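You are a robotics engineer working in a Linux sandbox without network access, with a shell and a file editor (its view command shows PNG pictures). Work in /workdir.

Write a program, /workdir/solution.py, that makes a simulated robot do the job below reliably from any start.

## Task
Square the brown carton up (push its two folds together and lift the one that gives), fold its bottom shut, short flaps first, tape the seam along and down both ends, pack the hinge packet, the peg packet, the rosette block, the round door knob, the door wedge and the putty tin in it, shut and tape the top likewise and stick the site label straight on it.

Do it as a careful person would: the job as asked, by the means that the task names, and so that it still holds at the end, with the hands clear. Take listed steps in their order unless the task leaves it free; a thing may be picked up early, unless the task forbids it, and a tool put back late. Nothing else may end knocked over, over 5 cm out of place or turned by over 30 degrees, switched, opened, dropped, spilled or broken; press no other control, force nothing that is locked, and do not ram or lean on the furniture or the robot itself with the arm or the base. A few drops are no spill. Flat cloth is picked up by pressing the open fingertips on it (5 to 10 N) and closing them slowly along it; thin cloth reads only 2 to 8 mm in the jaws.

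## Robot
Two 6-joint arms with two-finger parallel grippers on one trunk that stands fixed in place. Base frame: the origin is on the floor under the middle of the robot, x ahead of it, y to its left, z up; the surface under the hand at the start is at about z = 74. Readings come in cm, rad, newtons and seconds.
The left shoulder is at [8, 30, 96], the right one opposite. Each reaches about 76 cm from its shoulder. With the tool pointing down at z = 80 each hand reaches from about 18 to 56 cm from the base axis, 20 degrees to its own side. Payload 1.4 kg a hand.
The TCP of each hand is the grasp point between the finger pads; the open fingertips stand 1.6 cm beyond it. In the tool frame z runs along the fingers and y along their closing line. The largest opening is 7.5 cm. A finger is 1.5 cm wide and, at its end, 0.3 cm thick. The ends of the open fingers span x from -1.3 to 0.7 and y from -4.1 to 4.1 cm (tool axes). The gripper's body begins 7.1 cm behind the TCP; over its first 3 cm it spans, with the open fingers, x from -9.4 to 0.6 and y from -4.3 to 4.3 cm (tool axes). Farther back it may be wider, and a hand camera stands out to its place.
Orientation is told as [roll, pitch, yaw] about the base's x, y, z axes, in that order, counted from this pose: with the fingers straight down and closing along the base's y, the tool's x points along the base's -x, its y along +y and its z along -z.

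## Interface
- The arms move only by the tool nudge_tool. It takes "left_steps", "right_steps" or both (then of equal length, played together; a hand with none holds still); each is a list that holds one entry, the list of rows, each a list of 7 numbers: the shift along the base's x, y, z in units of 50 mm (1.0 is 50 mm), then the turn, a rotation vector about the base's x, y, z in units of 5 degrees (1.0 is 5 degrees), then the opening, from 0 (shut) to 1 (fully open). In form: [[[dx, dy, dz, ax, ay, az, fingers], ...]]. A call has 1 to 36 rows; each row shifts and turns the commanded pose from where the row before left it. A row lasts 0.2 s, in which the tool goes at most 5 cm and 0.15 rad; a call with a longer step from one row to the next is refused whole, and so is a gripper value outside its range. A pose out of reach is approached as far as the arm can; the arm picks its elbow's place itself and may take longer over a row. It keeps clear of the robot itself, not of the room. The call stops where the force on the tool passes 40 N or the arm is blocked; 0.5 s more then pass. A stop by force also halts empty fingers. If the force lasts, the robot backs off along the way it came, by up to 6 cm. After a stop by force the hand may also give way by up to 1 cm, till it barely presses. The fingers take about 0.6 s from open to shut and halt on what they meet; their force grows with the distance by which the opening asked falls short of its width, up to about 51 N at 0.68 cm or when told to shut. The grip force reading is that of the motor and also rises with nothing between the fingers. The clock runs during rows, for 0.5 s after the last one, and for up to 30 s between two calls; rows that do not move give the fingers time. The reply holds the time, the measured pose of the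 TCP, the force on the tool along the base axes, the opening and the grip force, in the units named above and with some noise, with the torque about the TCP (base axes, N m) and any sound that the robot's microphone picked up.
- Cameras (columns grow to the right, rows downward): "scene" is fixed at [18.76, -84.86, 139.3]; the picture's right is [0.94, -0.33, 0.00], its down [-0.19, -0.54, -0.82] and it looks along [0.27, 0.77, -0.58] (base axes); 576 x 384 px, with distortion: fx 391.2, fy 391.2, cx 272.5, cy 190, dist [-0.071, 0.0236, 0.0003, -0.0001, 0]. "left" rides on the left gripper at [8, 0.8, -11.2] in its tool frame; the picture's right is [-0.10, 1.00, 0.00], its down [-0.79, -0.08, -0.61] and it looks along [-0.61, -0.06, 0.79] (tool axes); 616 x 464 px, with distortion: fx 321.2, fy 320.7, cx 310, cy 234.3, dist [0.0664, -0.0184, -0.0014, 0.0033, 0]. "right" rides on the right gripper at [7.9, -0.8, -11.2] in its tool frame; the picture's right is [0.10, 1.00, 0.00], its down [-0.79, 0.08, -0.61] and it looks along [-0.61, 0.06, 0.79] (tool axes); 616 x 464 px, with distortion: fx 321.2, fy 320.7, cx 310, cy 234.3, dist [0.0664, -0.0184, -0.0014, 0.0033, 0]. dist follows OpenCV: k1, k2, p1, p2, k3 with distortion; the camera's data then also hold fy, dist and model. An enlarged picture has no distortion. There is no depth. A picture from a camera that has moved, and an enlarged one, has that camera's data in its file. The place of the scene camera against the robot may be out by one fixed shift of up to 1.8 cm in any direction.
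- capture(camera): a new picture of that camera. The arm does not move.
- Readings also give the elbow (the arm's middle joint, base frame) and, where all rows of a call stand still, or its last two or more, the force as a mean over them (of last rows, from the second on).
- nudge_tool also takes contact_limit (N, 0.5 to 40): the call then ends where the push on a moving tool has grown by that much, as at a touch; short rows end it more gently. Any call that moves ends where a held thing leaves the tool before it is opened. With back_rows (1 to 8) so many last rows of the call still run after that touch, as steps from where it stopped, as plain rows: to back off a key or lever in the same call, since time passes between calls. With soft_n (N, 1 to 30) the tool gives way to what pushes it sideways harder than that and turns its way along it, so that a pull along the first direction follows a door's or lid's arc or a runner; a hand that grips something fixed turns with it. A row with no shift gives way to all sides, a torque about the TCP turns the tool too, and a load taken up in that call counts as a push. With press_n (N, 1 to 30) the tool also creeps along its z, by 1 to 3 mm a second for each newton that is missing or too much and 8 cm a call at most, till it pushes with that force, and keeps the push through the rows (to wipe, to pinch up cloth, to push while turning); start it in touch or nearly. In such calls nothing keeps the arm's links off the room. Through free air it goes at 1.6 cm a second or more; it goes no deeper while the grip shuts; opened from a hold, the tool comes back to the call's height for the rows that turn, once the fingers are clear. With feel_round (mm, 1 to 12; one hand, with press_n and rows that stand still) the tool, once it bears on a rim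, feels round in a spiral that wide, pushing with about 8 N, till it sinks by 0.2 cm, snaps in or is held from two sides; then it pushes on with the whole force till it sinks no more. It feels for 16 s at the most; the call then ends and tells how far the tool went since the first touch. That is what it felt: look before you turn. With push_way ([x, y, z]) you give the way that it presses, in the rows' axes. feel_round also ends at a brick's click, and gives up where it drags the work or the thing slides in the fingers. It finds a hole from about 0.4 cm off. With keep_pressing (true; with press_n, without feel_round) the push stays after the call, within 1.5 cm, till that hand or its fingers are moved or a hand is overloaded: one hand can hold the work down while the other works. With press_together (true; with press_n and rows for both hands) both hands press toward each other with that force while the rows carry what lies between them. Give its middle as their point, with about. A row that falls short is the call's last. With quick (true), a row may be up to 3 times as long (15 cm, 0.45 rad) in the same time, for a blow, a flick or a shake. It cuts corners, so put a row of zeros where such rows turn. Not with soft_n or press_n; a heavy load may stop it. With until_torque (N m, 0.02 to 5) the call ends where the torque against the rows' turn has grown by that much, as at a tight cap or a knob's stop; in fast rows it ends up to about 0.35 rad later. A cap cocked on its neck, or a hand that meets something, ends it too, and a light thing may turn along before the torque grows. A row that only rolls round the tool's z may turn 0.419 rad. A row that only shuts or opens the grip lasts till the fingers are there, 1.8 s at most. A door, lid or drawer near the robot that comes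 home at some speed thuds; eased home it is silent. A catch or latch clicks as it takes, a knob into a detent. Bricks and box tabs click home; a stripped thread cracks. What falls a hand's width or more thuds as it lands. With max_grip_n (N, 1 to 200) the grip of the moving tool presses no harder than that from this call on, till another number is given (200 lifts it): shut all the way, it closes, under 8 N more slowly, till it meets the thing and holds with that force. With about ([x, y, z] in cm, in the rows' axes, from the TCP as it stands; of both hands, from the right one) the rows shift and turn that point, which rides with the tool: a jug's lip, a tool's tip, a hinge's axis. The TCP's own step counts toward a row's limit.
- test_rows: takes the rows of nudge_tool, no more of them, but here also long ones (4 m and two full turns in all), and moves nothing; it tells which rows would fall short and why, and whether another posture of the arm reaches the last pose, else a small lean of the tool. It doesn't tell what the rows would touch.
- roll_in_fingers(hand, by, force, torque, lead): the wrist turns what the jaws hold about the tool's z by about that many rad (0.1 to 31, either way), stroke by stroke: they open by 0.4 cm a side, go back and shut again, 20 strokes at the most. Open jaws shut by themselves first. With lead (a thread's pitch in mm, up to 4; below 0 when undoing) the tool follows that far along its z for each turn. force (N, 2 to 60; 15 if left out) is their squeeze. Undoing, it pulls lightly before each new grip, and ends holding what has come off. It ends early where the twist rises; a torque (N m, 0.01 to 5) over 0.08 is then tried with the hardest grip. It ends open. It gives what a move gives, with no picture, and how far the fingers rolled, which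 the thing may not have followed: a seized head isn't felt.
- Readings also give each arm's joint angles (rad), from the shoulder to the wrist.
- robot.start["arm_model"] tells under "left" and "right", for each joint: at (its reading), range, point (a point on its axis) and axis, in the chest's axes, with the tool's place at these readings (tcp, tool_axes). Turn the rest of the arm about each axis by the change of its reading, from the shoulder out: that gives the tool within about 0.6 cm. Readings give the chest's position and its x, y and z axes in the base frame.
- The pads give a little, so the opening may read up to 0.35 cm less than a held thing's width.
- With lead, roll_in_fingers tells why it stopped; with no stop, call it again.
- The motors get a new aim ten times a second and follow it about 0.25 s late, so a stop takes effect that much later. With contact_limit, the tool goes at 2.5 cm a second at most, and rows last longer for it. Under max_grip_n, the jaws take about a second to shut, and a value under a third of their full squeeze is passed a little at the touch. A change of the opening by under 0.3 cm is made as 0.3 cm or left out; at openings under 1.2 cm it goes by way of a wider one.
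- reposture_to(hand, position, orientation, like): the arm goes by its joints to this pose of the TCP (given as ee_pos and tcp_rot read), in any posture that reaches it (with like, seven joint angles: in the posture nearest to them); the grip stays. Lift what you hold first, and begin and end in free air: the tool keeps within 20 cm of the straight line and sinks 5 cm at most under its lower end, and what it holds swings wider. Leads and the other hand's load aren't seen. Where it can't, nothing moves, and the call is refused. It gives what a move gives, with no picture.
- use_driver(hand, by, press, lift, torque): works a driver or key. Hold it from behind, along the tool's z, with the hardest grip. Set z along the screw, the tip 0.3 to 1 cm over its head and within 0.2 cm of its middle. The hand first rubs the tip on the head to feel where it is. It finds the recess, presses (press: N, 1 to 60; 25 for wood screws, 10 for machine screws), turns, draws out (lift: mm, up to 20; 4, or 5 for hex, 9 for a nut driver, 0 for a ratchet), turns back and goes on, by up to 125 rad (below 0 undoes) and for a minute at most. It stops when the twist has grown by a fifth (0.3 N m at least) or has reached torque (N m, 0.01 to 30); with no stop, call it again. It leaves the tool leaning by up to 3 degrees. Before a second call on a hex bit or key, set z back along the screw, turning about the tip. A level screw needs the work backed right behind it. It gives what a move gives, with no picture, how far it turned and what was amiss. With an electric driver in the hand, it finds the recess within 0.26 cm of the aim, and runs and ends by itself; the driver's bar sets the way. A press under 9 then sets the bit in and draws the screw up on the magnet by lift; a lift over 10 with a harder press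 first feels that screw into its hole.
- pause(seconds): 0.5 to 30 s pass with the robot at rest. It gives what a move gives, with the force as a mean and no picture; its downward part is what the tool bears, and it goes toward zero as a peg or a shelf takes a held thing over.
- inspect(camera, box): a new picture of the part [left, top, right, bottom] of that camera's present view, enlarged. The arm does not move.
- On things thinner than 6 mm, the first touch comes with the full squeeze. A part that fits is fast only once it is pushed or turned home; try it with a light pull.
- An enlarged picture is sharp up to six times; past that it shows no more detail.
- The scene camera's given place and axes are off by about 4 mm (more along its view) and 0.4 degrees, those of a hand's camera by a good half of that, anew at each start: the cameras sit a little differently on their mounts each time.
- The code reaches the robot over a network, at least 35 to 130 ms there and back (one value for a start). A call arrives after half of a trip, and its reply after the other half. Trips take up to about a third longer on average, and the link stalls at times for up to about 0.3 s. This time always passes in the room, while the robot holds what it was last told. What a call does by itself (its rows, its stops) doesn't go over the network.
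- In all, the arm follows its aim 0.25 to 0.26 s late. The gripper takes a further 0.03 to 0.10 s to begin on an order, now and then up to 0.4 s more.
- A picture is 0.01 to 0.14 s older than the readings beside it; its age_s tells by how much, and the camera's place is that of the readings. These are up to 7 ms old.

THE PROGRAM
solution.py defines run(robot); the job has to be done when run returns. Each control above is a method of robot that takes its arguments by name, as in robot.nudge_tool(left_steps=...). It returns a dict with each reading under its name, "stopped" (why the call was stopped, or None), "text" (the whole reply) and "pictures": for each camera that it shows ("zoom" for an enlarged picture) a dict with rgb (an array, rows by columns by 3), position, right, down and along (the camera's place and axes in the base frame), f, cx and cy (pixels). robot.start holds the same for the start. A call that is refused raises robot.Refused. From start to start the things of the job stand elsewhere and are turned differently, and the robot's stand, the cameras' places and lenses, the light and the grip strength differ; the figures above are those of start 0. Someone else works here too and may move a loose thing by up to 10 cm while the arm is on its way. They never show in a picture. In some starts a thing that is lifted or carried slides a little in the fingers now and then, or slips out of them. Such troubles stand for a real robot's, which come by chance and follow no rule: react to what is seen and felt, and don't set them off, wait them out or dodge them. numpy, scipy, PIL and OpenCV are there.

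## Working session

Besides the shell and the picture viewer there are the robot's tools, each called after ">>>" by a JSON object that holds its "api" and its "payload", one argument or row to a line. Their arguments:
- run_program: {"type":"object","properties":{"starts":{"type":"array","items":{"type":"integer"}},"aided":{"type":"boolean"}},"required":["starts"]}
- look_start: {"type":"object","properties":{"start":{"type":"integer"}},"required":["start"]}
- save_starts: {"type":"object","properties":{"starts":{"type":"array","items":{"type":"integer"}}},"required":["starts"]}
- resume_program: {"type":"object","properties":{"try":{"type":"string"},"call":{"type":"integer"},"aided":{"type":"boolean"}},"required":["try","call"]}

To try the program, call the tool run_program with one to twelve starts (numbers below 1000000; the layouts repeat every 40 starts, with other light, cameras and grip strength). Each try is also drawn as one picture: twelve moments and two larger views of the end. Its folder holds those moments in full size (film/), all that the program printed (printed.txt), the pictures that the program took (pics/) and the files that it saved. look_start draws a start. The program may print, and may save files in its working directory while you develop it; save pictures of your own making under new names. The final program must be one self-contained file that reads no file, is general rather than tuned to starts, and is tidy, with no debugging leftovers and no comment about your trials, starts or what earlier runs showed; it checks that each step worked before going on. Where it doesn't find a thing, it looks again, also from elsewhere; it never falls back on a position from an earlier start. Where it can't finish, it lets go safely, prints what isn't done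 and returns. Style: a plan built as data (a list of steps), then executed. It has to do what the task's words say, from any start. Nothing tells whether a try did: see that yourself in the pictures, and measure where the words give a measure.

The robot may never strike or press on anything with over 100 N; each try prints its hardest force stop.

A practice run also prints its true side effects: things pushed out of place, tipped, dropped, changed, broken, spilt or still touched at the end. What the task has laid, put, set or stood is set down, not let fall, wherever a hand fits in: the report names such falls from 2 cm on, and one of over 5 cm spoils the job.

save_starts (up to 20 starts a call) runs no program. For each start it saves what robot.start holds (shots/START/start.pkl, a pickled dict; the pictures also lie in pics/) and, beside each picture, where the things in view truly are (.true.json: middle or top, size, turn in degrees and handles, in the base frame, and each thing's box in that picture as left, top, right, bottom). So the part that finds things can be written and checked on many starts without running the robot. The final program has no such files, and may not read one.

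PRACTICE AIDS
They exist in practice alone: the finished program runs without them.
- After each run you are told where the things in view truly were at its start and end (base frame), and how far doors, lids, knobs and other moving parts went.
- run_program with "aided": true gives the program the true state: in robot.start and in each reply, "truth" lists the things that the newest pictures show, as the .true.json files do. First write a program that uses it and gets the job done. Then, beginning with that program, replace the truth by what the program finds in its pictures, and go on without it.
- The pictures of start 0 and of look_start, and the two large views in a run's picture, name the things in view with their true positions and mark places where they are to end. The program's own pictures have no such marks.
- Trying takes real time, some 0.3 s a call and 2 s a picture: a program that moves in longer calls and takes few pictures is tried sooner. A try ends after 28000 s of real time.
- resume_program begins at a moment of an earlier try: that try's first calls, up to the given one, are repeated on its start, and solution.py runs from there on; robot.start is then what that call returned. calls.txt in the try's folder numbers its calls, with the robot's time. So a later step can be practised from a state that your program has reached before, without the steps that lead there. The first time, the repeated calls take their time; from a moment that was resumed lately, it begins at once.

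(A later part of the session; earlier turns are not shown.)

View /workdir/runs/131_start291/film.png

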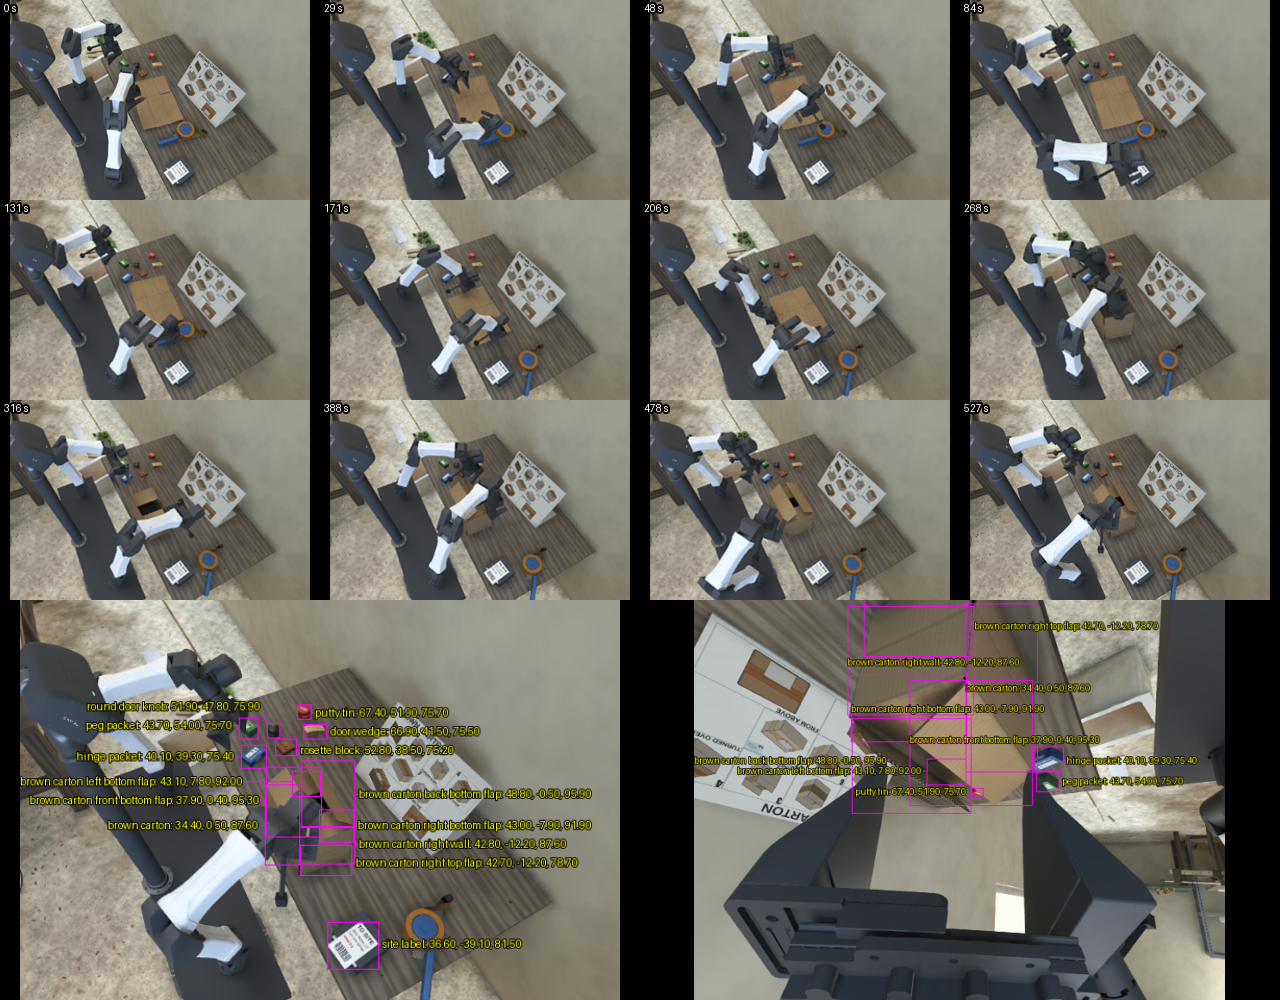

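```bash
cd /workdir; sed -n '/== 27 stand_up/,$p' runs/131_start303/log.txt | grep -av "out of reach" | cut -c1-200; sed -n '/== 2 park/,/== 3 /p' runs/131_start303/log.txt | cut -c1-160; echo; sed -n '/== 35 check/,$p' runs/131_start295/log.txt | head -14| cut -c1-200; cat src/f_turn.py | sed -n '1,60p'
```

```text
== 27 stand_up t=713.6 call=321 cpu=3 mb=534
   seen xy=[39.5  0.1] yaw=-0 skew=1 up=[4 9 2 6] m=0.08[  0.38   0.82 184.65] | err [ 0.4 -0.2] 0 sk -1 fl [4 9 1 4] lo [90 91 90 90]
put in door wedge (0, 30, 2.6)
   seen door wedge [34.1 40.4] 20 m=0.14[ 0.84  0.91 17.14] | err [0.  0.3] 1
sunk 3.47
FAILED in 28 pack_one t=746 call=349 Trouble('the fingers have come down on the door wedge')  | require:38 < take:2059 < put_in:2169 < pack_one:2274
[fail] t=746 l p=[30.9 39.6 79.7] dp=[-0.4  0.2  3.5] dR=[1. 2. 1.] P=[ 22.4  10.  -61.9] op=7.5 q=[-20   2 152  -3  92   1] lag=[-2  7  7 -7 -4 -2]
[fail] t=746 r p=[ 26.4 -19.1 103.2] dp=[0.8 0.4 0.2] dR=[ 0. -2. -0.] P=[-1.2 -0.8  2.6] op=7.5 q=[ 22 -27 116  61  74 -29] lag=[0 1 0 0 0 0]
   seen xy=[39.4  0.5] yaw=-0 skew=1 up=[8 8 2 7] m=0.09[  0.48   0.81 187.81] | err [0.2 0.3] 0 sk -1 fl [8 8 1 5] lo [92 90 90 90]
== -1 recover t=767.3 call=365 cpu=2 mb=534
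   seen xy=[39.5  0.8] yaw=1 skew=1 up=[9 9 1 7] m=0.08[  0.41   0.81 184.6 ] | err [0.4 0.6] 1 sk -1 fl [9 9 0 6] lo [92 90 90 90]
put in rosette block (90, 50, 0.0)
   seen rosette block [55.8 49.5] -11 m=0.08[ 0.58  0.58 18.14] | err [0.4 2.3] -0
   seen rosette block [55.7 47.7] -11 m=0.13[ 0.8   0.92 24.61] | err [0.3 0.4] -0
sunk -1.48
[low] t=812 l p=[55.6 47.5 74.8] dp=[ 0.   0.2 -0.1] dR=[ 1.  1. -1.] P=[ 2.3  1.6 -4.7] op=0.0 q=[ -9  59  79  20 137  59] lag=[-1  0  0  0 -1  1]
   <shut> t=812 roset  err [1.2 5. ] dz 0.0 yaw 39 tilt 0 op 0.0
FAILED in 28 pack_one t=812 call=391 Trouble('the rosette block is not rightly in the fingers')  | lift:2035 < take:2063 < put_in:2169 < pack_one:2274
[fail] t=812 l p=[55.6 47.5 74.8] dp=[ 0.   0.2 -0.1] dR=[ 1.  1. -1.] P=[ 2.3  1.6 -4.7] op=0.0 q=[ -9  59  79  20 137  59] lag=[-1  0  0  0 -1  1]
[fail] t=812 r p=[ 26.  -19.2 103.4] dp=[0.6 0.2 0.4] dR=[ 1. -3. -1.] P=[-0.5  0.   0.9] op=7.5 q=[ 22 -29 117  61  74 -29] lag=[0 0 0 0 0 1]
   seen rosette block [56.5 52.8] 28 m=0.08[ 0.33  0.85 92.27] | err [-0.4  0.1] -0
   ways rosette block [0.101, 0.052] truth {'name': 'rosette block', 'centre': [56.2, 54.0, 75.2], 'size': [5.6, 5.6, 2.4], 'yaw': 120.0, 'tilt': 0, 'foot_top_z': [74.0, 76.4]}
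   seen rosette block [56.7 52.8] 27 m=0.10 | err [-0.2  0.1] -1
   seen xy=[39.4  0.5] yaw=-1 skew=1 up=[7 9 2 7] m=0.08[  0.41   0.8  190.85] | err [0.2 0.3] 0 sk -1 fl [7 9 1 5] lo [92 90 90 90]
== -1 recover t=909.7 call=445 cpu=12 mb=534
   seen xy=[39.5  0.4] yaw=-0 skew=1 up=[7 9 2 7] m=0.08[  0.38   0.79 188.45] | err [0.4 0.2] 0 sk -1 fl [7 9 1 6] lo [92 91 90 90]
set by door wedge (0, 20, 1.3) 0 [36.07 40.94 75.5 ] 20
   seen door wedge [34.  40.4] 20 m=0.14[ 0.85  0.93 18.91] | err [-0.   0.3] 0
sunk 0.13
[low] t=938 l p=[33.  40.  76.8] dp=[0.3 0.1 0.2] dR=[ 0. -1.  0.] P=[ 0.5  0.5 -2. ] op=3.49 q=[-20  17 141   2  90   0] lag=[ 0 -1 -1  1  0  0]
   <shut> t=938 door   err [-0.1 -0.1] dz 0.0 yaw 0 tilt 0 op 3.49
   <down> t=945 door   err [-0.5 -0.1] dz 0.0 yaw 0 tilt 0 op 3.49
put in door wedge (0, 40, 1.3)
   seen door wedge [35.7 41.1] 20 m=0.13[ 0.81  0.85 16.12] | err [0.  0.3] 1
sunk 0.1
[low] t=969 l p=[35.2 40.7 77.3] dp=[1.1 0.1 0.7] dR=[ 0. -2. -0.] P=[-0.   0.8 -0.5] op=0.0 q=[-20  15 157 -34  89   0] lag=[ 0 -1  0  0  0  0]
   <shut> t=969 door   err [-0.  -0.3] dz 0.0 yaw -1 tilt 0 op 0.0
FAILED in 28 pack_one t=969 call=486 Trouble('the door wedge is not rightly in the fingers')  | lift:2035 < take:2063 < put_in:2169 < pack_one:2274
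[fail] t=969 l p=[35.2 40.7 77.3] dp=[1.1 0.1 0.7] dR=[ 0. -2. -0.] P=[-0.   0.8 -0.5] op=0.0 q=[-20  15 157 -34  89   0] lag=[ 0 -1  0  0  0  0]
[fail] t=969 r p=[ 25.8 -19.5 103.3] dp=[ 0.4 -0.   0.3] dR=[ 1. -2. -0.] P=[ 0.2  1.5 -0.8] op=7.5 q=[ 20 -29 117  62  72 -30] lag=[1 0 0 1 0 0]
   seen door wedge [35.6 41.1] 19 m=0.10[ 0.49  0.89 93.01] | err [-0.1  0.3] -1
   ways door wedge [0.134, 0.069] truth {'name': 'door wedge', 'centre': [35.3, 41.6, 75.5], 'size': [8.4, 3.6, 3.0], 'yaw': 21.0, 'tilt': 0, 'foot_top_z': [74.0, 77.0]}
   seen door wedge [35.6 41. ] 20 m=0.13 | err [-0.1  0.1] 0
   seen xy=[39.4  0.5] yaw=-1 skew=1 up=[7 7 2 7] m=0.08[  0.43   0.76 187.75] | err [0.2 0.2] 0 sk -1 fl [7 7 1 6] lo [90 91 90 90]
== -1 recover t=1084.6 call=540 cpu=31 mb=534
   seen xy=[39.4  0.4] yaw=-1 skew=1 up=[6 8 2 7] m=0.08[  0.4    0.77 189.94] | err [0.3 0.1] -0 sk -1 fl [6 8 1 5] lo [90 91 90 90]
set by door wedge (0, 20, 1.3) 0 [36.91 38.28 75.5 ] 15
   seen door wedge [35.6 41.2] 20 m=0.13[ 0.86  0.89 19.29] | err [-0.1  0.4] 1
sunk 0.11
[low] t=1114 l p=[35. 41. 77.] dp=[0.8 0.3 0.4] dR=[ 0. -1. -0.] P=[ 0.2  0.  -0.9] op=3.49 q=[-21  19 136   3  89  -1] lag=[ 0 -1  0  1  0  0]
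   <shut> t=1114 door   err [-0.  -0.2] dz 0.0 yaw -1 tilt 0 op 3.49
   <down> t=1121 door   err [-0.8 -0.5] dz 0.0 yaw 0 tilt 0 op 3.49
put in door wedge (0, 40, 1.3)
   seen door wedge [36.3 38. ] 15 m=0.13[ 0.83  0.84 16.28] | err [0.1 0.2] 1
sunk 0.44
[low] t=1146 l p=[35.6 38.  77.6] dp=[1.  0.4 0.7] dR=[ 1. -2. -0.] P=[-0.6 -0.3  0.5] op=0.0 q=[-15  13 158 -34  91  -1] lag=[ 0 -1 -1  1  0  0]
   <shut> t=1146 door   err [-0.1 -0.2] dz 0.0 yaw -1 tilt 0 op 0.0
FAILED in 28 pack_one t=1146 call=581 Trouble('the door wedge is not rightly in the fingers')  | lift:2035 < take:2063 < put_in:2169 < pack_one:2274
[fail] t=1146 l p=[35.6 38.  77.6] dp=[1.  0.4 0.7] dR=[ 1. -2. -0.] P=[-0.6 -0.3  0.5] op=0.0 q=[-15  13 158 -34  91  -1] lag=[ 0 -1 -1  1  0  0]
[fail] t=1146 r p=[ 25.8 -19.1 103.3] dp=[0.4 0.3 0.3] dR=[ 1. -3. -0.] P=[-0.6 -0.8  1.8] op=7.5 q=[ 22 -29 117  61  73 -29] lag=[0 0 0 0 0 0]
GAVE UP pack thing 1 of 6 Trouble('the door wedge is not rightly in the fingers')
== 2 park_gun t=145.5 call=64 cpu=3 mb=467
set by door wedge (0, 20, 1.3) 0 [34.19 40.26 75.5 ] 20
   seen door wedge [37.3 23.9] 30 m=0.14[ 0.87  0.89 19.3 ] | err [0.1 0.2] 0
sunk -1.2
[low] t=165 l p=[35.5 23.3 75.2] dp=[-0.5  0.1 -0.1] dR=[-0.  1. -0.] P=[ 1.  -0.4  0.7] op=3.54 q=[ 15  24 134   8 103  42] lag=[ 0 -1  0 -1  0  0]
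   <shut> t=165 door   err [-0.2  0.2] dz 0.0 yaw 0 tilt 0 op 3.54
   <down> t=173 door   err [0.5 0. ] dz 0.9 yaw 0 tilt 2 op 3.54
== 3 clear_work_place t=179.4 call=88 cpu=2 mb=467

== 35 check_packed t=919.2 call=433 cpu=0 mb=493
   seen xy=[39.  -0.9] yaw=-2 skew=1 up=[6 8 3 3] m=0.08[  0.41   0.78 189.24] | err [ 0.3 -0.5] -0 sk -1 fl [6 8 2 3] lo [90 90 90 90]
put in round door knob (90, 0, 0.0)
   seen round door knob [52.7 45. ] 0 m=0.12[ 0.82  0.83 28.55] | err [0.  0.3] -0
sunk -1.25
[low] t=947 l p=[52.4 45.2 75.1] dp=[-0.4  0.1 -0. ] dR=[ 0.  1. -0.] P=[ 0.7  0.  -0.4] op=4.52 q=[-23  68  52  61  90  67] lag=[ 0  0  0  0  0 -1]
   <shut> t=947 round  err [-0.5 -0.3] dz 0.0 yaw 0 tilt 0 op 4.52
   !! t=955 heard: thud, thud, thud | stopped in row 22 (left hand): the held thing left the tool; the commanded pose is now the measured one || stopped in row 22 (left hand): the held thing left the 
FAILED in 36 pack_one t=955 call=452 Trouble('the round door knob has slipped from the fingers')  | lose:323 < send:303 < send:2625 < move:348 < travel:867 < approach:1267 < put_in:2170 < pack_one:227
[fail] t=955 l p=[56.9 14.5 99. ] dp=[0. 0. 0.] dR=[0. 0. 0.] P=[0. 0. 0.] op=0.0 q=[18 48 36 67 91 -4] lag=[0 0 0 0 0 0]
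[fail] t=955 r p=[ 25.5 -20.7 103.2] dp=[0. 0. 0.] dR=[0. 0. 0.] P=[0. 0. 0.] op=7.49 q=[ 17 -30 117  64  72 -33] lag=[0 0 0 0 0 0]
   seen round door knob [21.6 15.9] 93 m=-0.05[ 0.18  0.77 66.17] | err [ -2.9 -19.1] -0
   ways round door knob [-0.241, -0.199] truth {'name': 'round door knob', 'centre': [26.5, 34.1, 2.4], 'size': [4.8, 4.8, 3.9], 'yaw': 22.0, 'tilt': 90, 'foot_top_z': [-1.0, 5.8]}
   seen round door knob [22.7  8.8] 94 m=-0.20 | err [ -1.8 -26.1] -0


# ---------------------------------------------------------------- turning the carton

def swivel(bot, half, lever, first, degrees, place):
    """Turns the shut carton on the table: two fingers push opposite walls, each near one end of its wall."""
    box = bot.things['carton']
    top = box.centre[2] + WALL + CARD

    def stage(hand, share, push=0.0, away=0.0, up=0.0):
        out = turn(Z, first + degrees * share) @ X * SIDE[hand]
        edge = box.place + (place - box.place) * share + out * (half + CARD / 2 + away)
        edge = level(edge + np.cross(Z, out) * lever * np.sign(degrees), top + up)
        offset = edge - vec(6, 30 * SIDE[hand], top)
        R = rpy(0, -np.clip(2 * (norm(offset) - 37), 15, 35) - 1.5 * up, heading(offset))
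        return against(edge, -out, R, 2.5), R, 0, -push * out

    travel(bot, **{h: stage(h, 0, away=1.6, up=5)[:3] for h in HANDS})
    bot.both(lambda h: [stage(h, 0, away=1.6), stage(h, 0)], step=2)
    count = int(abs(degrees) / 10) + 4
    bot.both(lambda h: [stage(h, share, 1.5) for share in line(0, 1, count + 1)[1:]], step=1.5, rest=1)
    spy(bot, 'swivel')
    bot.both(lambda h: [stage(h, 1, away=1.5), stage(h, 1, away=2, up=5)], step=2)
    bot.things['carton'] = box.but(place=place, yaw=box.yaw + degrees)
    find(bot, 'carton')


def swap_ends(bot):
    """From now on the carton counts as straight when it has been turned end for end."""
    bot.things['carton'] = bot.things['carton'].but(yaw=bot.things['carton'].yaw - 180)


def set_straight(bot):
    """Turns and slides the shut carton till it stands straight at the taping place."""
    place = taping_place(bot)
    for _ in range(5):
        box = bot.things['carton']
        if abs(box.yaw) < 11 and norm(box.place - place) < 4:
            return
        if box.yaw < -100:
            swivel(bot, SHORT, 8, box.yaw + 180, -80 - box.yaw, place)
        else:
            swivel(bot, LONG, 5.5, box.yaw + 90, -box.yaw, place)
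    raise Trouble('the carton does not come to stand straight')


def lay_over(bot):
    """Lays the carton on its far wall. Two fingertips nip it by the near edges of its end walls and lift it,
    so that it swings round between them till its open end faces the robot. Then they lower it toward the robot,
    so that it tips flat about the edge that touches first."""
    box = bot.things['carton']
    goal = box.but(place=vec(max(43, bot.known['work place'][0] - 1), -1, TABLE), yaw=0.0, pitch=90.0)
    nip = vec(-5.6, 0, -1.9)
    start, end = (at.centre + at.axes @ nip for at in (box, goal))

    def stage(hand, share, height, push=0.0, away=0.0, beyond=0.0):
        F = turn(Z, box.yaw * (1 - share))
        out, ahead = F @ Y * SIDE[hand], F @ turn(Y, 35 + 35 * share) @ X
        R = frame(ahead * cos(40) - out * sin(40), SIDE[hand] * (ahead * sin(40) + out * cos(40)))
        middle = level(start + (end - start) * share + beyond * X, height)
```

```bash
cd /workdir; grep -a "out of reach" runs/131_start303/log.txt | sed 's/left hand out of reach, approached as far as the arm can//' | cut -c1-200 | awk 'NR<=3 || NR>26' | head -40; grep -a "pack_one left" runs/131_start303/lag.txt | cut -c1-170 | head -40; grep -ac "robot's body" runs/1[12][0-9]_start*/log.txt | grep -v ":0"
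```

```text
   !! t=732 : row 2 (row 2: the arm would meet the robot's body; short by 1.6 cm and 0.017 rad) || 
   !! t=733 : row 1 (row 1: the arm would meet the robot's body; short by 1.4 cm and 0.07 rad) || 
   !! t=734 : row 1 (row 1: the arm would meet the robot's body; short by 0.7 cm and 0.035 rad) || 
333 t=732.8 pack_one left dp=2.7 dR=2.1 [-1.3  4.4  3.7 -7.1 -2.4 -1.7] [-22.   6. 155.  -8.  90.  -2.] [0.5, -0.6, 2.1] 
334 t=733.6 pack_one left dp=2.7 dR=2.1 [-1.3  4.4  3.7 -7.1 -2.4 -1.7] [-22.   6. 155.  -8.  90.  -2.] [0.0, 0.4, 1.2] 
335 t=734.4 pack_one left dp=3.3 dR=3.5 [-1.8  5.7  4.8 -9.6 -4.2 -2.2] [-23.   7. 156. -10.  88.  -2.] [-0.1, -0.3, 1.8] 
336 t=735.2 pack_one left dp=3.3 dR=3.5 [-1.8  5.7  4.8 -9.7 -4.2 -2.2] [-23.   7. 156. -10.  88.  -2.] [-0.5, 0.1, 2.0] 
337 t=736.0 pack_one left dp=6.0 dR=3.5 [ -1.8  14.3   6.7 -20.3  -4.2  -2.2] [-23.  16. 158. -21.  88.  -2.] [-0.3, 0.0, 1.5] 
338 t=736.8 pack_one left dp=6.0 dR=3.5 [ -1.8  14.3   6.7 -20.2  -4.2  -2.2] [-23.  16. 158. -21.  88.  -2.] [0.9, -0.8, 2.1] 
339 t=737.6 pack_one left dp=6.0 dR=3.5 [ -1.8  14.3   6.7 -20.2  -4.2  -2.2] [-23.  16. 158. -21.  88.  -2.] [0.8, 0.1, 1.9] 
340 t=738.3 pack_one left dp=8.0 dR=6.1 [ -2.3  16.8   9.3 -22.8  -6.1  -2.7] [-23.  19. 161. -23.  86.  -3.] [1.0, -0.4, 1.2] 
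341 t=739.1 pack_one left dp=8.0 dR=6.1 [ -2.3  16.9   9.2 -22.8  -6.1  -2.6] [-23.  19. 161. -23.  86.  -3.] [-1.6, -0.7, 1.9] 
342 t=739.9 pack_one left dp=8.0 dR=6.1 [ -2.3  16.9   9.2 -22.7  -6.1  -2.6] [-23.  19. 161. -23.  86.  -3.] [0.3, -0.8, 1.3] 
343 t=740.9 pack_one left dp=8.9 dR=7.6 [ -2.3  17.4   9.6 -21.3  -6.1  -2.6] [-23.  19. 161. -22.  86.  -3.] [-0.3, -0.2, 2.0] 
344 t=741.6 pack_one left dp=8.9 dR=7.6 [ -2.3  17.4   9.7 -21.5  -6.1  -2.7] [-23.  19. 161. -22.  86.  -3.] [0.0, -0.3, 2.9] 
345 t=742.4 pack_one left dp=8.9 dR=7.6 [ -2.3  17.4   9.7 -21.5  -6.1  -2.7] [-23.  19. 161. -22.  86.  -3.] [-0.1, 0.4, 1.2] 
346 t=743.2 pack_one left dp=8.9 dR=7.6 [ -2.3  17.4   9.7 -21.5  -6.1  -2.7] [-23.  19. 161. -22.  86.  -3.] [-0.3, -1.0, 2.8] 
347 t=744.0 pack_one left dp=8.9 dR=7.6 [ -2.2  17.2   9.7 -21.3  -6.1  -2.6] [-23.  19. 161. -22.  86.  -3.] [0.4, -0.6, 1.4] 
348 t=744.8 pack_one left dp=8.9 dR=7.6 [ -2.2  17.3   9.6 -21.3  -6.   -2.6] [-23.  19. 161. -22.  86.  -3.] [1.4, -0.2, 1.7] 
349 t=745.6 pack_one left dp=8.9 dR=7.6 [ -2.2  17.3   9.6 -21.3  -6.   -2.6] [-23.  19. 161. -22.  86.  -3.] [0.1, 0.2, 2.6] 
383 t=799.2 pack_one left dp=4.3 dR=4.0 [-0.3  4.1  1.4 -2.3 -1.6 -0.6] [-12.  60.  83.  21. 132.  58.] [-4.1, -3.6, 12.0] 
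388 t=804.7 pack_one left dp=3.4 dR=3.1 [-0.4  3.4  0.3 -1.  -1.7  0.1] [-11.  62.  79.  21. 134.  59.] [-3.5, -2.5, 7.9] 
389 t=805.9 pack_one left dp=3.8 dR=3.3 [-0.6  3.8  0.2 -1.3 -2.3  0.5] [-11.  62.  79.  20. 134.  59.] [-4.2, -5.1, 10.4] 
390 t=806.9 pack_one left dp=3.8 dR=3.5 [-0.8  3.7  0.5 -1.5 -2.7  0.7] [-11.  62.  79.  20. 134.  59.] [-6.1, -4.3, 10.9] 
runs/111_start87/log.txt:6
```

```bash
cd /workdir; sed -n '/== 59 return/,/== 61/p' runs/131_start287/log.txt | cut -c1-220; grep -a take_label runs/131_start287/lag.txt | cut -c1-200; ls runs/131_start287/pics | grep zoom | tail -12 | tr '\n' ' '; sed -n '708,722p' runs/131_start287/calls.txt | tr '\n' ';'
```

```text
== 59 return_gun t=1462.2 call=702 cpu=2 mb=502
   seen feeder [ 37.3 -30.7] -1 m=0.10[ 0.72  0.69 53.59] | err [ 0. -0.] 0
   <before> t=1476 tips [ 30.6 -30.6  81.2] op 4.08 [ 36.3 -30.7  81.5] yaw -1.13 tilt 0 [81.4, 81.6] [7.6, 11.4, 0.0] 
   <under> t=1479 tips [ 33.8 -30.5  83.5] op 4.08 [ 36.5 -30.7  82.5] yaw -1.13 tilt 0 [81.5, 83.5] [7.6, 11.4, 0.0] 
   !! t=1480 stopped in row 5 (right hand): the force on the tool passed its limit at 40 N (the readings are from after the stop); the commanded pose is now the measured one || stopped in row 5 (right hand): the force on
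FAILED in 60 take_label t=1480 call=718 Trouble('a move was stopped')  | send:304 < send:2625 < move:348 < go:386 < take_label:2339
[fail] t=1480 l p=[ 28.   28.2 104. ] dp=[0. 0. 0.] dR=[0. 0. 0.] P=[0. 0. 0.] op=7.5 q=[ -7 -24 111  72  63 -56] lag=[0 0 0 0 0 0]
[fail] t=1480 r p=[ 31.8 -30.6  83.8] dp=[0. 0. 0.] dR=[0. 0. 0.] P=[0. 0. 0.] op=0.02 q=[-32   0 167 -22  53  64] lag=[0 0 0 0 0 0]
   seen xy=[41.   7.4] yaw=-2 skew=0 up=[90 90 90 90] m=0.07[  0.48   0.63 144.72] | err [ 0.  -0.1] 0 sk -1 fl [ 0 -3  0  0] lo [90 90 90 90]
== -1 recover t=1498.8 call=728 cpu=2 mb=502
   seen feeder [ 37.4 -30.9] -1 m=0.10[ 0.66  0.75 52.98] | err [ 0.  -0.1] 0
   <before> t=1518 tips [ 31.2 -31.1  82. ] op 4.1 [ 36.4 -30.8  81.5] yaw -1.13 tilt 0 [81.5, 81.6] [7.6, 11.4, 0.0] 
   <under> t=1521 tips [ 33.9 -30.8  83.5] op 4.1 [ 36.6 -30.8  82.5] yaw -1.13 tilt 28 [81.5, 83.5] [7.6, 11.4, 0.0] 
   <pinched> t=1523 tips [ 32.7 -30.6  82.7] op 0.02 [ 36.9 -30.8  82.8] yaw -2.13 tilt 0 [81.5, 84.0] [7.6, 11.4, 0.0] 
   <off> t=1528 tips [ 36.  -30.9  96.1] op 0.02 [ 37.9 -31.2  92.8] yaw -3.13 tilt 54 [88.2, 97.3] [7.6, 11.4, 0.0] 
== 60 take_label t=1527.9 call=752 cpu=1 mb=502
   seen xy=[41.   7.5] yaw=-2 skew=0 up=[90 90 90 90] m=0.08[ 0.54  0.65 71.68] | err [-0.1 -0. ] 0 sk -1 fl [0 0 0 0] lo [90 90 90 90]
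   label 0.12 [ 0.79  0.81 31.42] [-0.3  0.5 -0.2] -4.03 0.44 | box 0.08 [ 0.55  0.67 88.28] [-0.09  0.13  0.  ] 0.75
   <hover> t=1546 tips [37.1  7.1 94.9] op 0.02 [37.  10.  91.6] yaw 85.87 tilt 47 [87.4, 95.7] [7.6, 11.4, 0.0] 
   <over> t=1552 tips [37.   6.3 93.6] op 0.02 [36.4  9.2 90.3] yaw 90.87 tilt 48 [86.1, 94.4] [7.6, 11.4, 0.0] 
   <laid> t=1558 tips [37.1  3.6 85.9] op 0.02 [36.5  7.8 85.7] yaw 91.87 tilt 3 [84.5, 86.9] [7.6, 11.4, 0.0] 
   <drawn> t=1578 tips [36.7 -1.2 85.9] op 1.42 [36.4  7.4 84.6] yaw 91.87 tilt 0 [84.4, 84.7] [7.6, 11.4, 0.0] 
== 61 lay_label t=1580.4 call=792 cpu=2 mb=502
718 t=1480.3 take_label right dp=1.9 dR=2.1 [-2.2  3.1  0.8 -0.4 -0.1 -3.4] [-33.   2. 168. -24.  54.  60.] [-0.9, -1.7, 1.3] stopped in row 5 (right hand): the force on the tool passed 
812_zoom.json 812_zoom.png 827_zoom.json 827_zoom.png 835_zoom.json 835_zoom.png 839_zoom.json 839_zoom.png 848_zoom.json 848_zoom.png 862_zoom.json 862_zoom.png 708 1473.4 s nudge_tool;709 1474.5 s nudge_tool;710 1475.5 s nudge_tool;711 1475.5 s capture;712 1475.6 s inspect;713 1475.7 s capture;714 1478.7 s nudge_tool;715 1478.7 s capture;716 1478.8 s inspect;717 1478.9 s capture;718 1480.3 s nudge_tool;719 1480.4 s capture;720 1482.0 s pause;721 1483.5 s nudge_tool;722 1484.7 s nudge_tool;
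```

```bash
cd /workdir; for f in runs/1[0-3][0-9]_start*/log.txt runs/9[0-9]_start*/log.txt; do if grep -aq "FAILED.*\(fetch_gun\|lay_tape\|fold_long\|park_gun\|lay_gun\|return_gun\)" $f; then echo "$f $(grep -a 'ALL DONE\|GAVE UP' $f | cut -c1-50)"; grep -a "FAILED" $f | cut -d'|' -f1 | sed 's/FAILED in//; s/Trouble//; s/call=[0-9]*//' | cut -c1-100 | head -5; fi; done 2>/dev/null | head -90
```

```text
runs/100_start3/log.txt GAVE UP fold the top shut and tape its seam Troubl
 29 pack_one t=560  ('the rosette block cannot be taken as it lies now')  
 35 fold_long_flaps t=872  ('a move was stopped')  
 35 fold_long_flaps t=887  ('the left hand cannot reach [51.  9. 97.]')  
 35 fold_long_flaps t=901  ('the left hand cannot reach [44.  9. 91.]')  
runs/101_start13/log.txt GAVE UP fold the top shut and tape its seam Troubl
 39 lay_tape t=968  ('the gun has slipped from the fingers')  
 -1 recover t=1087  ('the gun is not found')  
 -1 recover t=1215  ('the gun is not found')  
runs/101_start14/log.txt GAVE UP fold the top shut and tape its seam Troubl
 39 lay_tape t=1002  ('the tape does not stick')  
 35 fold_long_flaps t=1034  ('the left hand cannot reach [42. 12. 91.]')  
 35 fold_long_flaps t=1049  ('the left hand cannot reach [42. 12. 91.]')  
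runs/101_start9/log.txt GAVE UP tape the bottom down its other end Trouble
 13 lay_tape t=291  ('a move was stopped')  
 13 lay_tape t=380  ('a move was stopped')  
 22 lay_tape t=605  ('a move was stopped')  
 -1 recover t=613  ('a move was stopped')  
 22 lay_tape t=685  ('a move was stopped')  
runs/105_start14/log.txt GAVE UP fold the top shut and tape its seam Troubl
 35 fold_long_flaps t=858  ('a short flap stands in the way of the long ones')  
 35 fold_long_flaps t=888  ('a flap is not in the fingers')  
 35 fold_long_flaps t=915  ('a flap is not in the fingers')  
 35 fold_long_flaps t=941  ('a flap is not in the fingers')  
runs/106_start14/log.txt GAVE UP fold the top shut and tape its seam Troubl
 35 fold_long_flaps t=858  ('a short flap stands in the way of the long ones')  
 35 fold_long_flaps t=933  ('a short flap stands in the way of the long ones')  
 35 fold_long_flaps t=1010  ('a short flap stands in the way of the long ones')  
 35 fold_long_flaps t=1087  ('a short flap stands in the way of the long ones')  
runs/107_start42/log.txt ALL DONE
 13 lay_tape t=340  ('the tape does not stick')  
 13 lay_tape t=518  ('the tape does not stick')  
 33 pack_one t=1036  ('a move was stopped')  
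 33 pack_one t=1092  ('the putty tin does not stay in one place')  
 47 fetch_gun t=1405  ('a move was stopped')  
runs/107_start51/log.txt GAVE UP fold the top shut and tape its seam Troubl
 35 fold_long_flaps t=812  ('a short flap stands in the way of the long ones')  
 35 fold_long_flaps t=886  ('a short flap stands in the way of the long ones')  
 35 fold_long_flaps t=962  ('a short flap stands in the way of the long ones')  
runs/111_start82/log.txt ALL DONE
 22 lay_tape t=506  ('the tape does not stick')  
runs/111_start89/log.txt ALL DONE
 31 pack_one t=756  ('the peg packet has slipped from the fingers')  
 38 fetch_gun t=1045  ('the gun has slipped from the fingers')  
runs/111_start91/log.txt ALL DONE
 9 fold_long_flaps t=268  ('a move was stopped')  
runs/111_start99/log.txt ALL DONE
 22 lay_tape t=481  ('the tape does not stick')  
 29 pack_one t=747  ('the rosette block is not in the fingers')  
 29 pack_one t=788  ('the rosette block has slipped from the fingers')  
runs/113_start22/log.txt GAVE UP tape the bottom down its other end Trouble
 22 lay_tape t=413  ('the gun has slipped from the fingers')  
 -1 recover t=530  ('the gun is not found')  
 -1 recover t=626  ('the carton is not found')  
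runs/113_start26/log.txt ALL DONE
 53 return_gun t=1182  ('the gun has slipped from the fingers')  
runs/115_start25/log.txt ALL DONE
 9 fold_long_flaps t=272  ('a move was stopped')  
runs/116_start40/log.txt GAVE UP lay the tape gun ready Trouble('a move was
 2 park_gun t=223  ('a move was stopped')  
 -1 recover t=231  ('a move was stopped')  
 -1 recover t=240  ('a move was stopped')  
runs/116_start61/log.txt ALL DONE
 35 fold_long_flaps t=966  ('a short flap stands in the way of the long ones')  
runs/117_start40/log.txt GAVE UP fold the top shut and tape its seam Troubl
 29 pack_one t=606  ('the door wedge has slipped from the fingers')  
 29 pack_one t=696  ('the door wedge has slipped from the fingers')  
 35 fold_long_flaps t=1107  ('a short flap stands in the way of the long ones')  
 35 fold_long_flaps t=1187  ('a flap is not in the fingers')  
 35 fold_long_flaps t=1220  ('a flap is not in the fingers')  
runs/119_start131/log.txt GAVE UP put the tape gun back Trouble('the right h
 55 return_gun t=1219  ('the gun has slipped from the fingers')  
 55 return_gun t=1308  ('the right hand cannot reach [47. -7. 85.]')  
 55 return_gun t=1328  ('the right hand cannot reach [47. -7. 85.]')  
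 55 return_gun t=1350  ('the right hand cannot reach [47. -7. 85.]')  
runs/123_start169/log.txt ALL DONE
 2 park_gun t=102  ('the gun has slipped from the fingers')  
runs/123_start172/log.txt ALL DONE
 53 return_gun t=1263  ('the gun has slipped from the fingers')  
runs/129_start241/log.txt GAVE UP stick the label on Trouble('the label is n
 9 fold_long_flaps t=326  ('a move was stopped')  
 62 press_label t=1573  ('the label is not where it should be')  
 62 press_label t=1605  ('the label is not where it should be')  
 62 press_label t=1668  Doubt('the label is not wholly on the carton')  
 62 press_label t=1700  ('the label is not where it should be')  
runs/129_start260/log.txt GAVE UP pack thing 5 of 6 Trouble('the round door 
 22 lay_tape t=632  ('the tape does not stick')  
 32 pack_one t=992  ('the fingers have come down on the door wedge')  
 32 pack_one t=1032  ('the fingers have come down on the door wedge')  
 36 pack_one t=1207  ('the round door knob has slipped from the fingers')  
```

```bash
cd /workdir; for f in runs/1[0-3][0-9]_start*/log.txt runs/9[0-9]_start*/log.txt; do grep -a -A2 "FAILED.*slipped" $f | grep -av "^--" | awk -v f=${f:5:13} '/FAILED/{match($0,/the [a-z ]* has/); n=substr($0,RSTART+4,RLENGTH-8); match($0,/\|.*/); w=substr($0,RSTART); gsub(/:[0-9]*/,"",w); gsub(/lose|send|move|<|\|/,"",w); gsub(/  */," ",w); t=$5} /\] t=.* l p=/{match($0,/p=\[[^]]*\]/); lp=substr($0,RSTART,RLENGTH)} /\] t=.* r p=/{match($0,/p=\[[^]]*\]/); rp=substr($0,RSTART,RLENGTH); print f,t,n,(n=="gun"?rp:lp),w}'; done | cut -c1-130
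```

```text
101_start13/l t=968 gun p=[ 39.6 -30.1 110.3]  travel lay_tape
111_start87/l t=810 hinge packet p=[54.1 31.7 95.8]  travel approach put_in pack_one
111_start89/l t=756 peg packet p=[54.  24.6 95.8]  travel approach put_in pack_one
111_start89/l t=1045 gun p=[ 32.8 -51.1  86.7]  go take_gun fetch_gun
111_start90/l t=563 hinge packet p=[ 37.6  33.5 101. ]  travel approach put_in pack_one
111_start99/l t=788 rosette block p=[51.3 54.6 82.3]  travel approach put_in pack_one
113_start22/l t=413 gun p=[ 45.9 -28.3 121.3]  travel lay_tape
113_start24/l t=646 door wedge p=[53.2 38.1 82. ]  go take put_in pack_one
113_start24/l t=940 putty tin p=[47.3 53.3 81.9]  go take put_in pack_one
113_start26/l t=1182 gun p=[ 47.9 -20.7  81.5]  go lay_gun return_gun
116_start45/l t=627 door wedge p=[52.4 46.1 98.4]  travel approach put_in pack_one
116_start45/l t=744 peg packet p=[34.7 46.7 83. ]  travel approach put_in pack_one
116_start62/l t=565 rosette block p=[57.3 29.6 97.4]  travel approach put_in pack_one
117_start40/l t=606 door wedge p=[54.9 11.6 93.8]  travel approach put_in pack_one
117_start40/l t=696 door wedge p=[54.9 12.6 91.3]  travel approach put_in pack_one
117_start45/l t=879 putty tin p=[68.9 40.1 82.2]  go take set_by bring_nearer pack_one
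117_start67/l t=588 hinge packet p=[ 32.2  34.6 103.7]  travel approach put_in pack_one
118_start12/l t=210 rosette block p=[39.5 24.7 82.6]  go lift take topple
118_start9/lo t=425 putty tin p=[59.6 63.8 90.1]  travel set_down turn_up bring_nearer mend
119_start131/ t=1219 gun p=[ 47.6 -18.5  88.8]  travel lay_gun return_gun
119_start139/ t=858 putty tin p=[47.1 59.8 82.4]  go lift take put_in pack_one
123_start169/ t=102 gun p=[ 55.9 -13.4  89.1]  go take_gun park_gun
123_start172/ t=1263 gun p=[ 44.1 -33.3  81.2]  settle go lay_gun return_gun
125_start222/ t=101 round door knob p=[73.2 19.8 81.9]  travel set_down set_by bring_nearer far
129_start252/ t=728 rosette block p=[39.7 24.2 83.1]  go lift take put_in pack_one
129_start252/ t=862 rosette block p=[41.  -7.7 97. ]  approach put_in pack_one
129_start254/ t=950 peg packet p=[41.  -0.4 96.6]  approach put_in pack_one
129_start260/ t=1207 round door knob p=[40.6 -0.6 96.7]  approach put_in pack_one
129_start265/ t=1000 hinge packet p=[70.3 25.9 82.2]  travel set_down set_by bring_nearer pack_one
131_start291/ t=367 gun p=[ 52.5 -49.7  87.5]  go take_gun fetch_gun
131_start295/ t=955 round door knob p=[56.9 14.5 99. ]  travel approach put_in pack_onegrep: runs/9[0-9]_start*/log.txt: No such file or directory
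```

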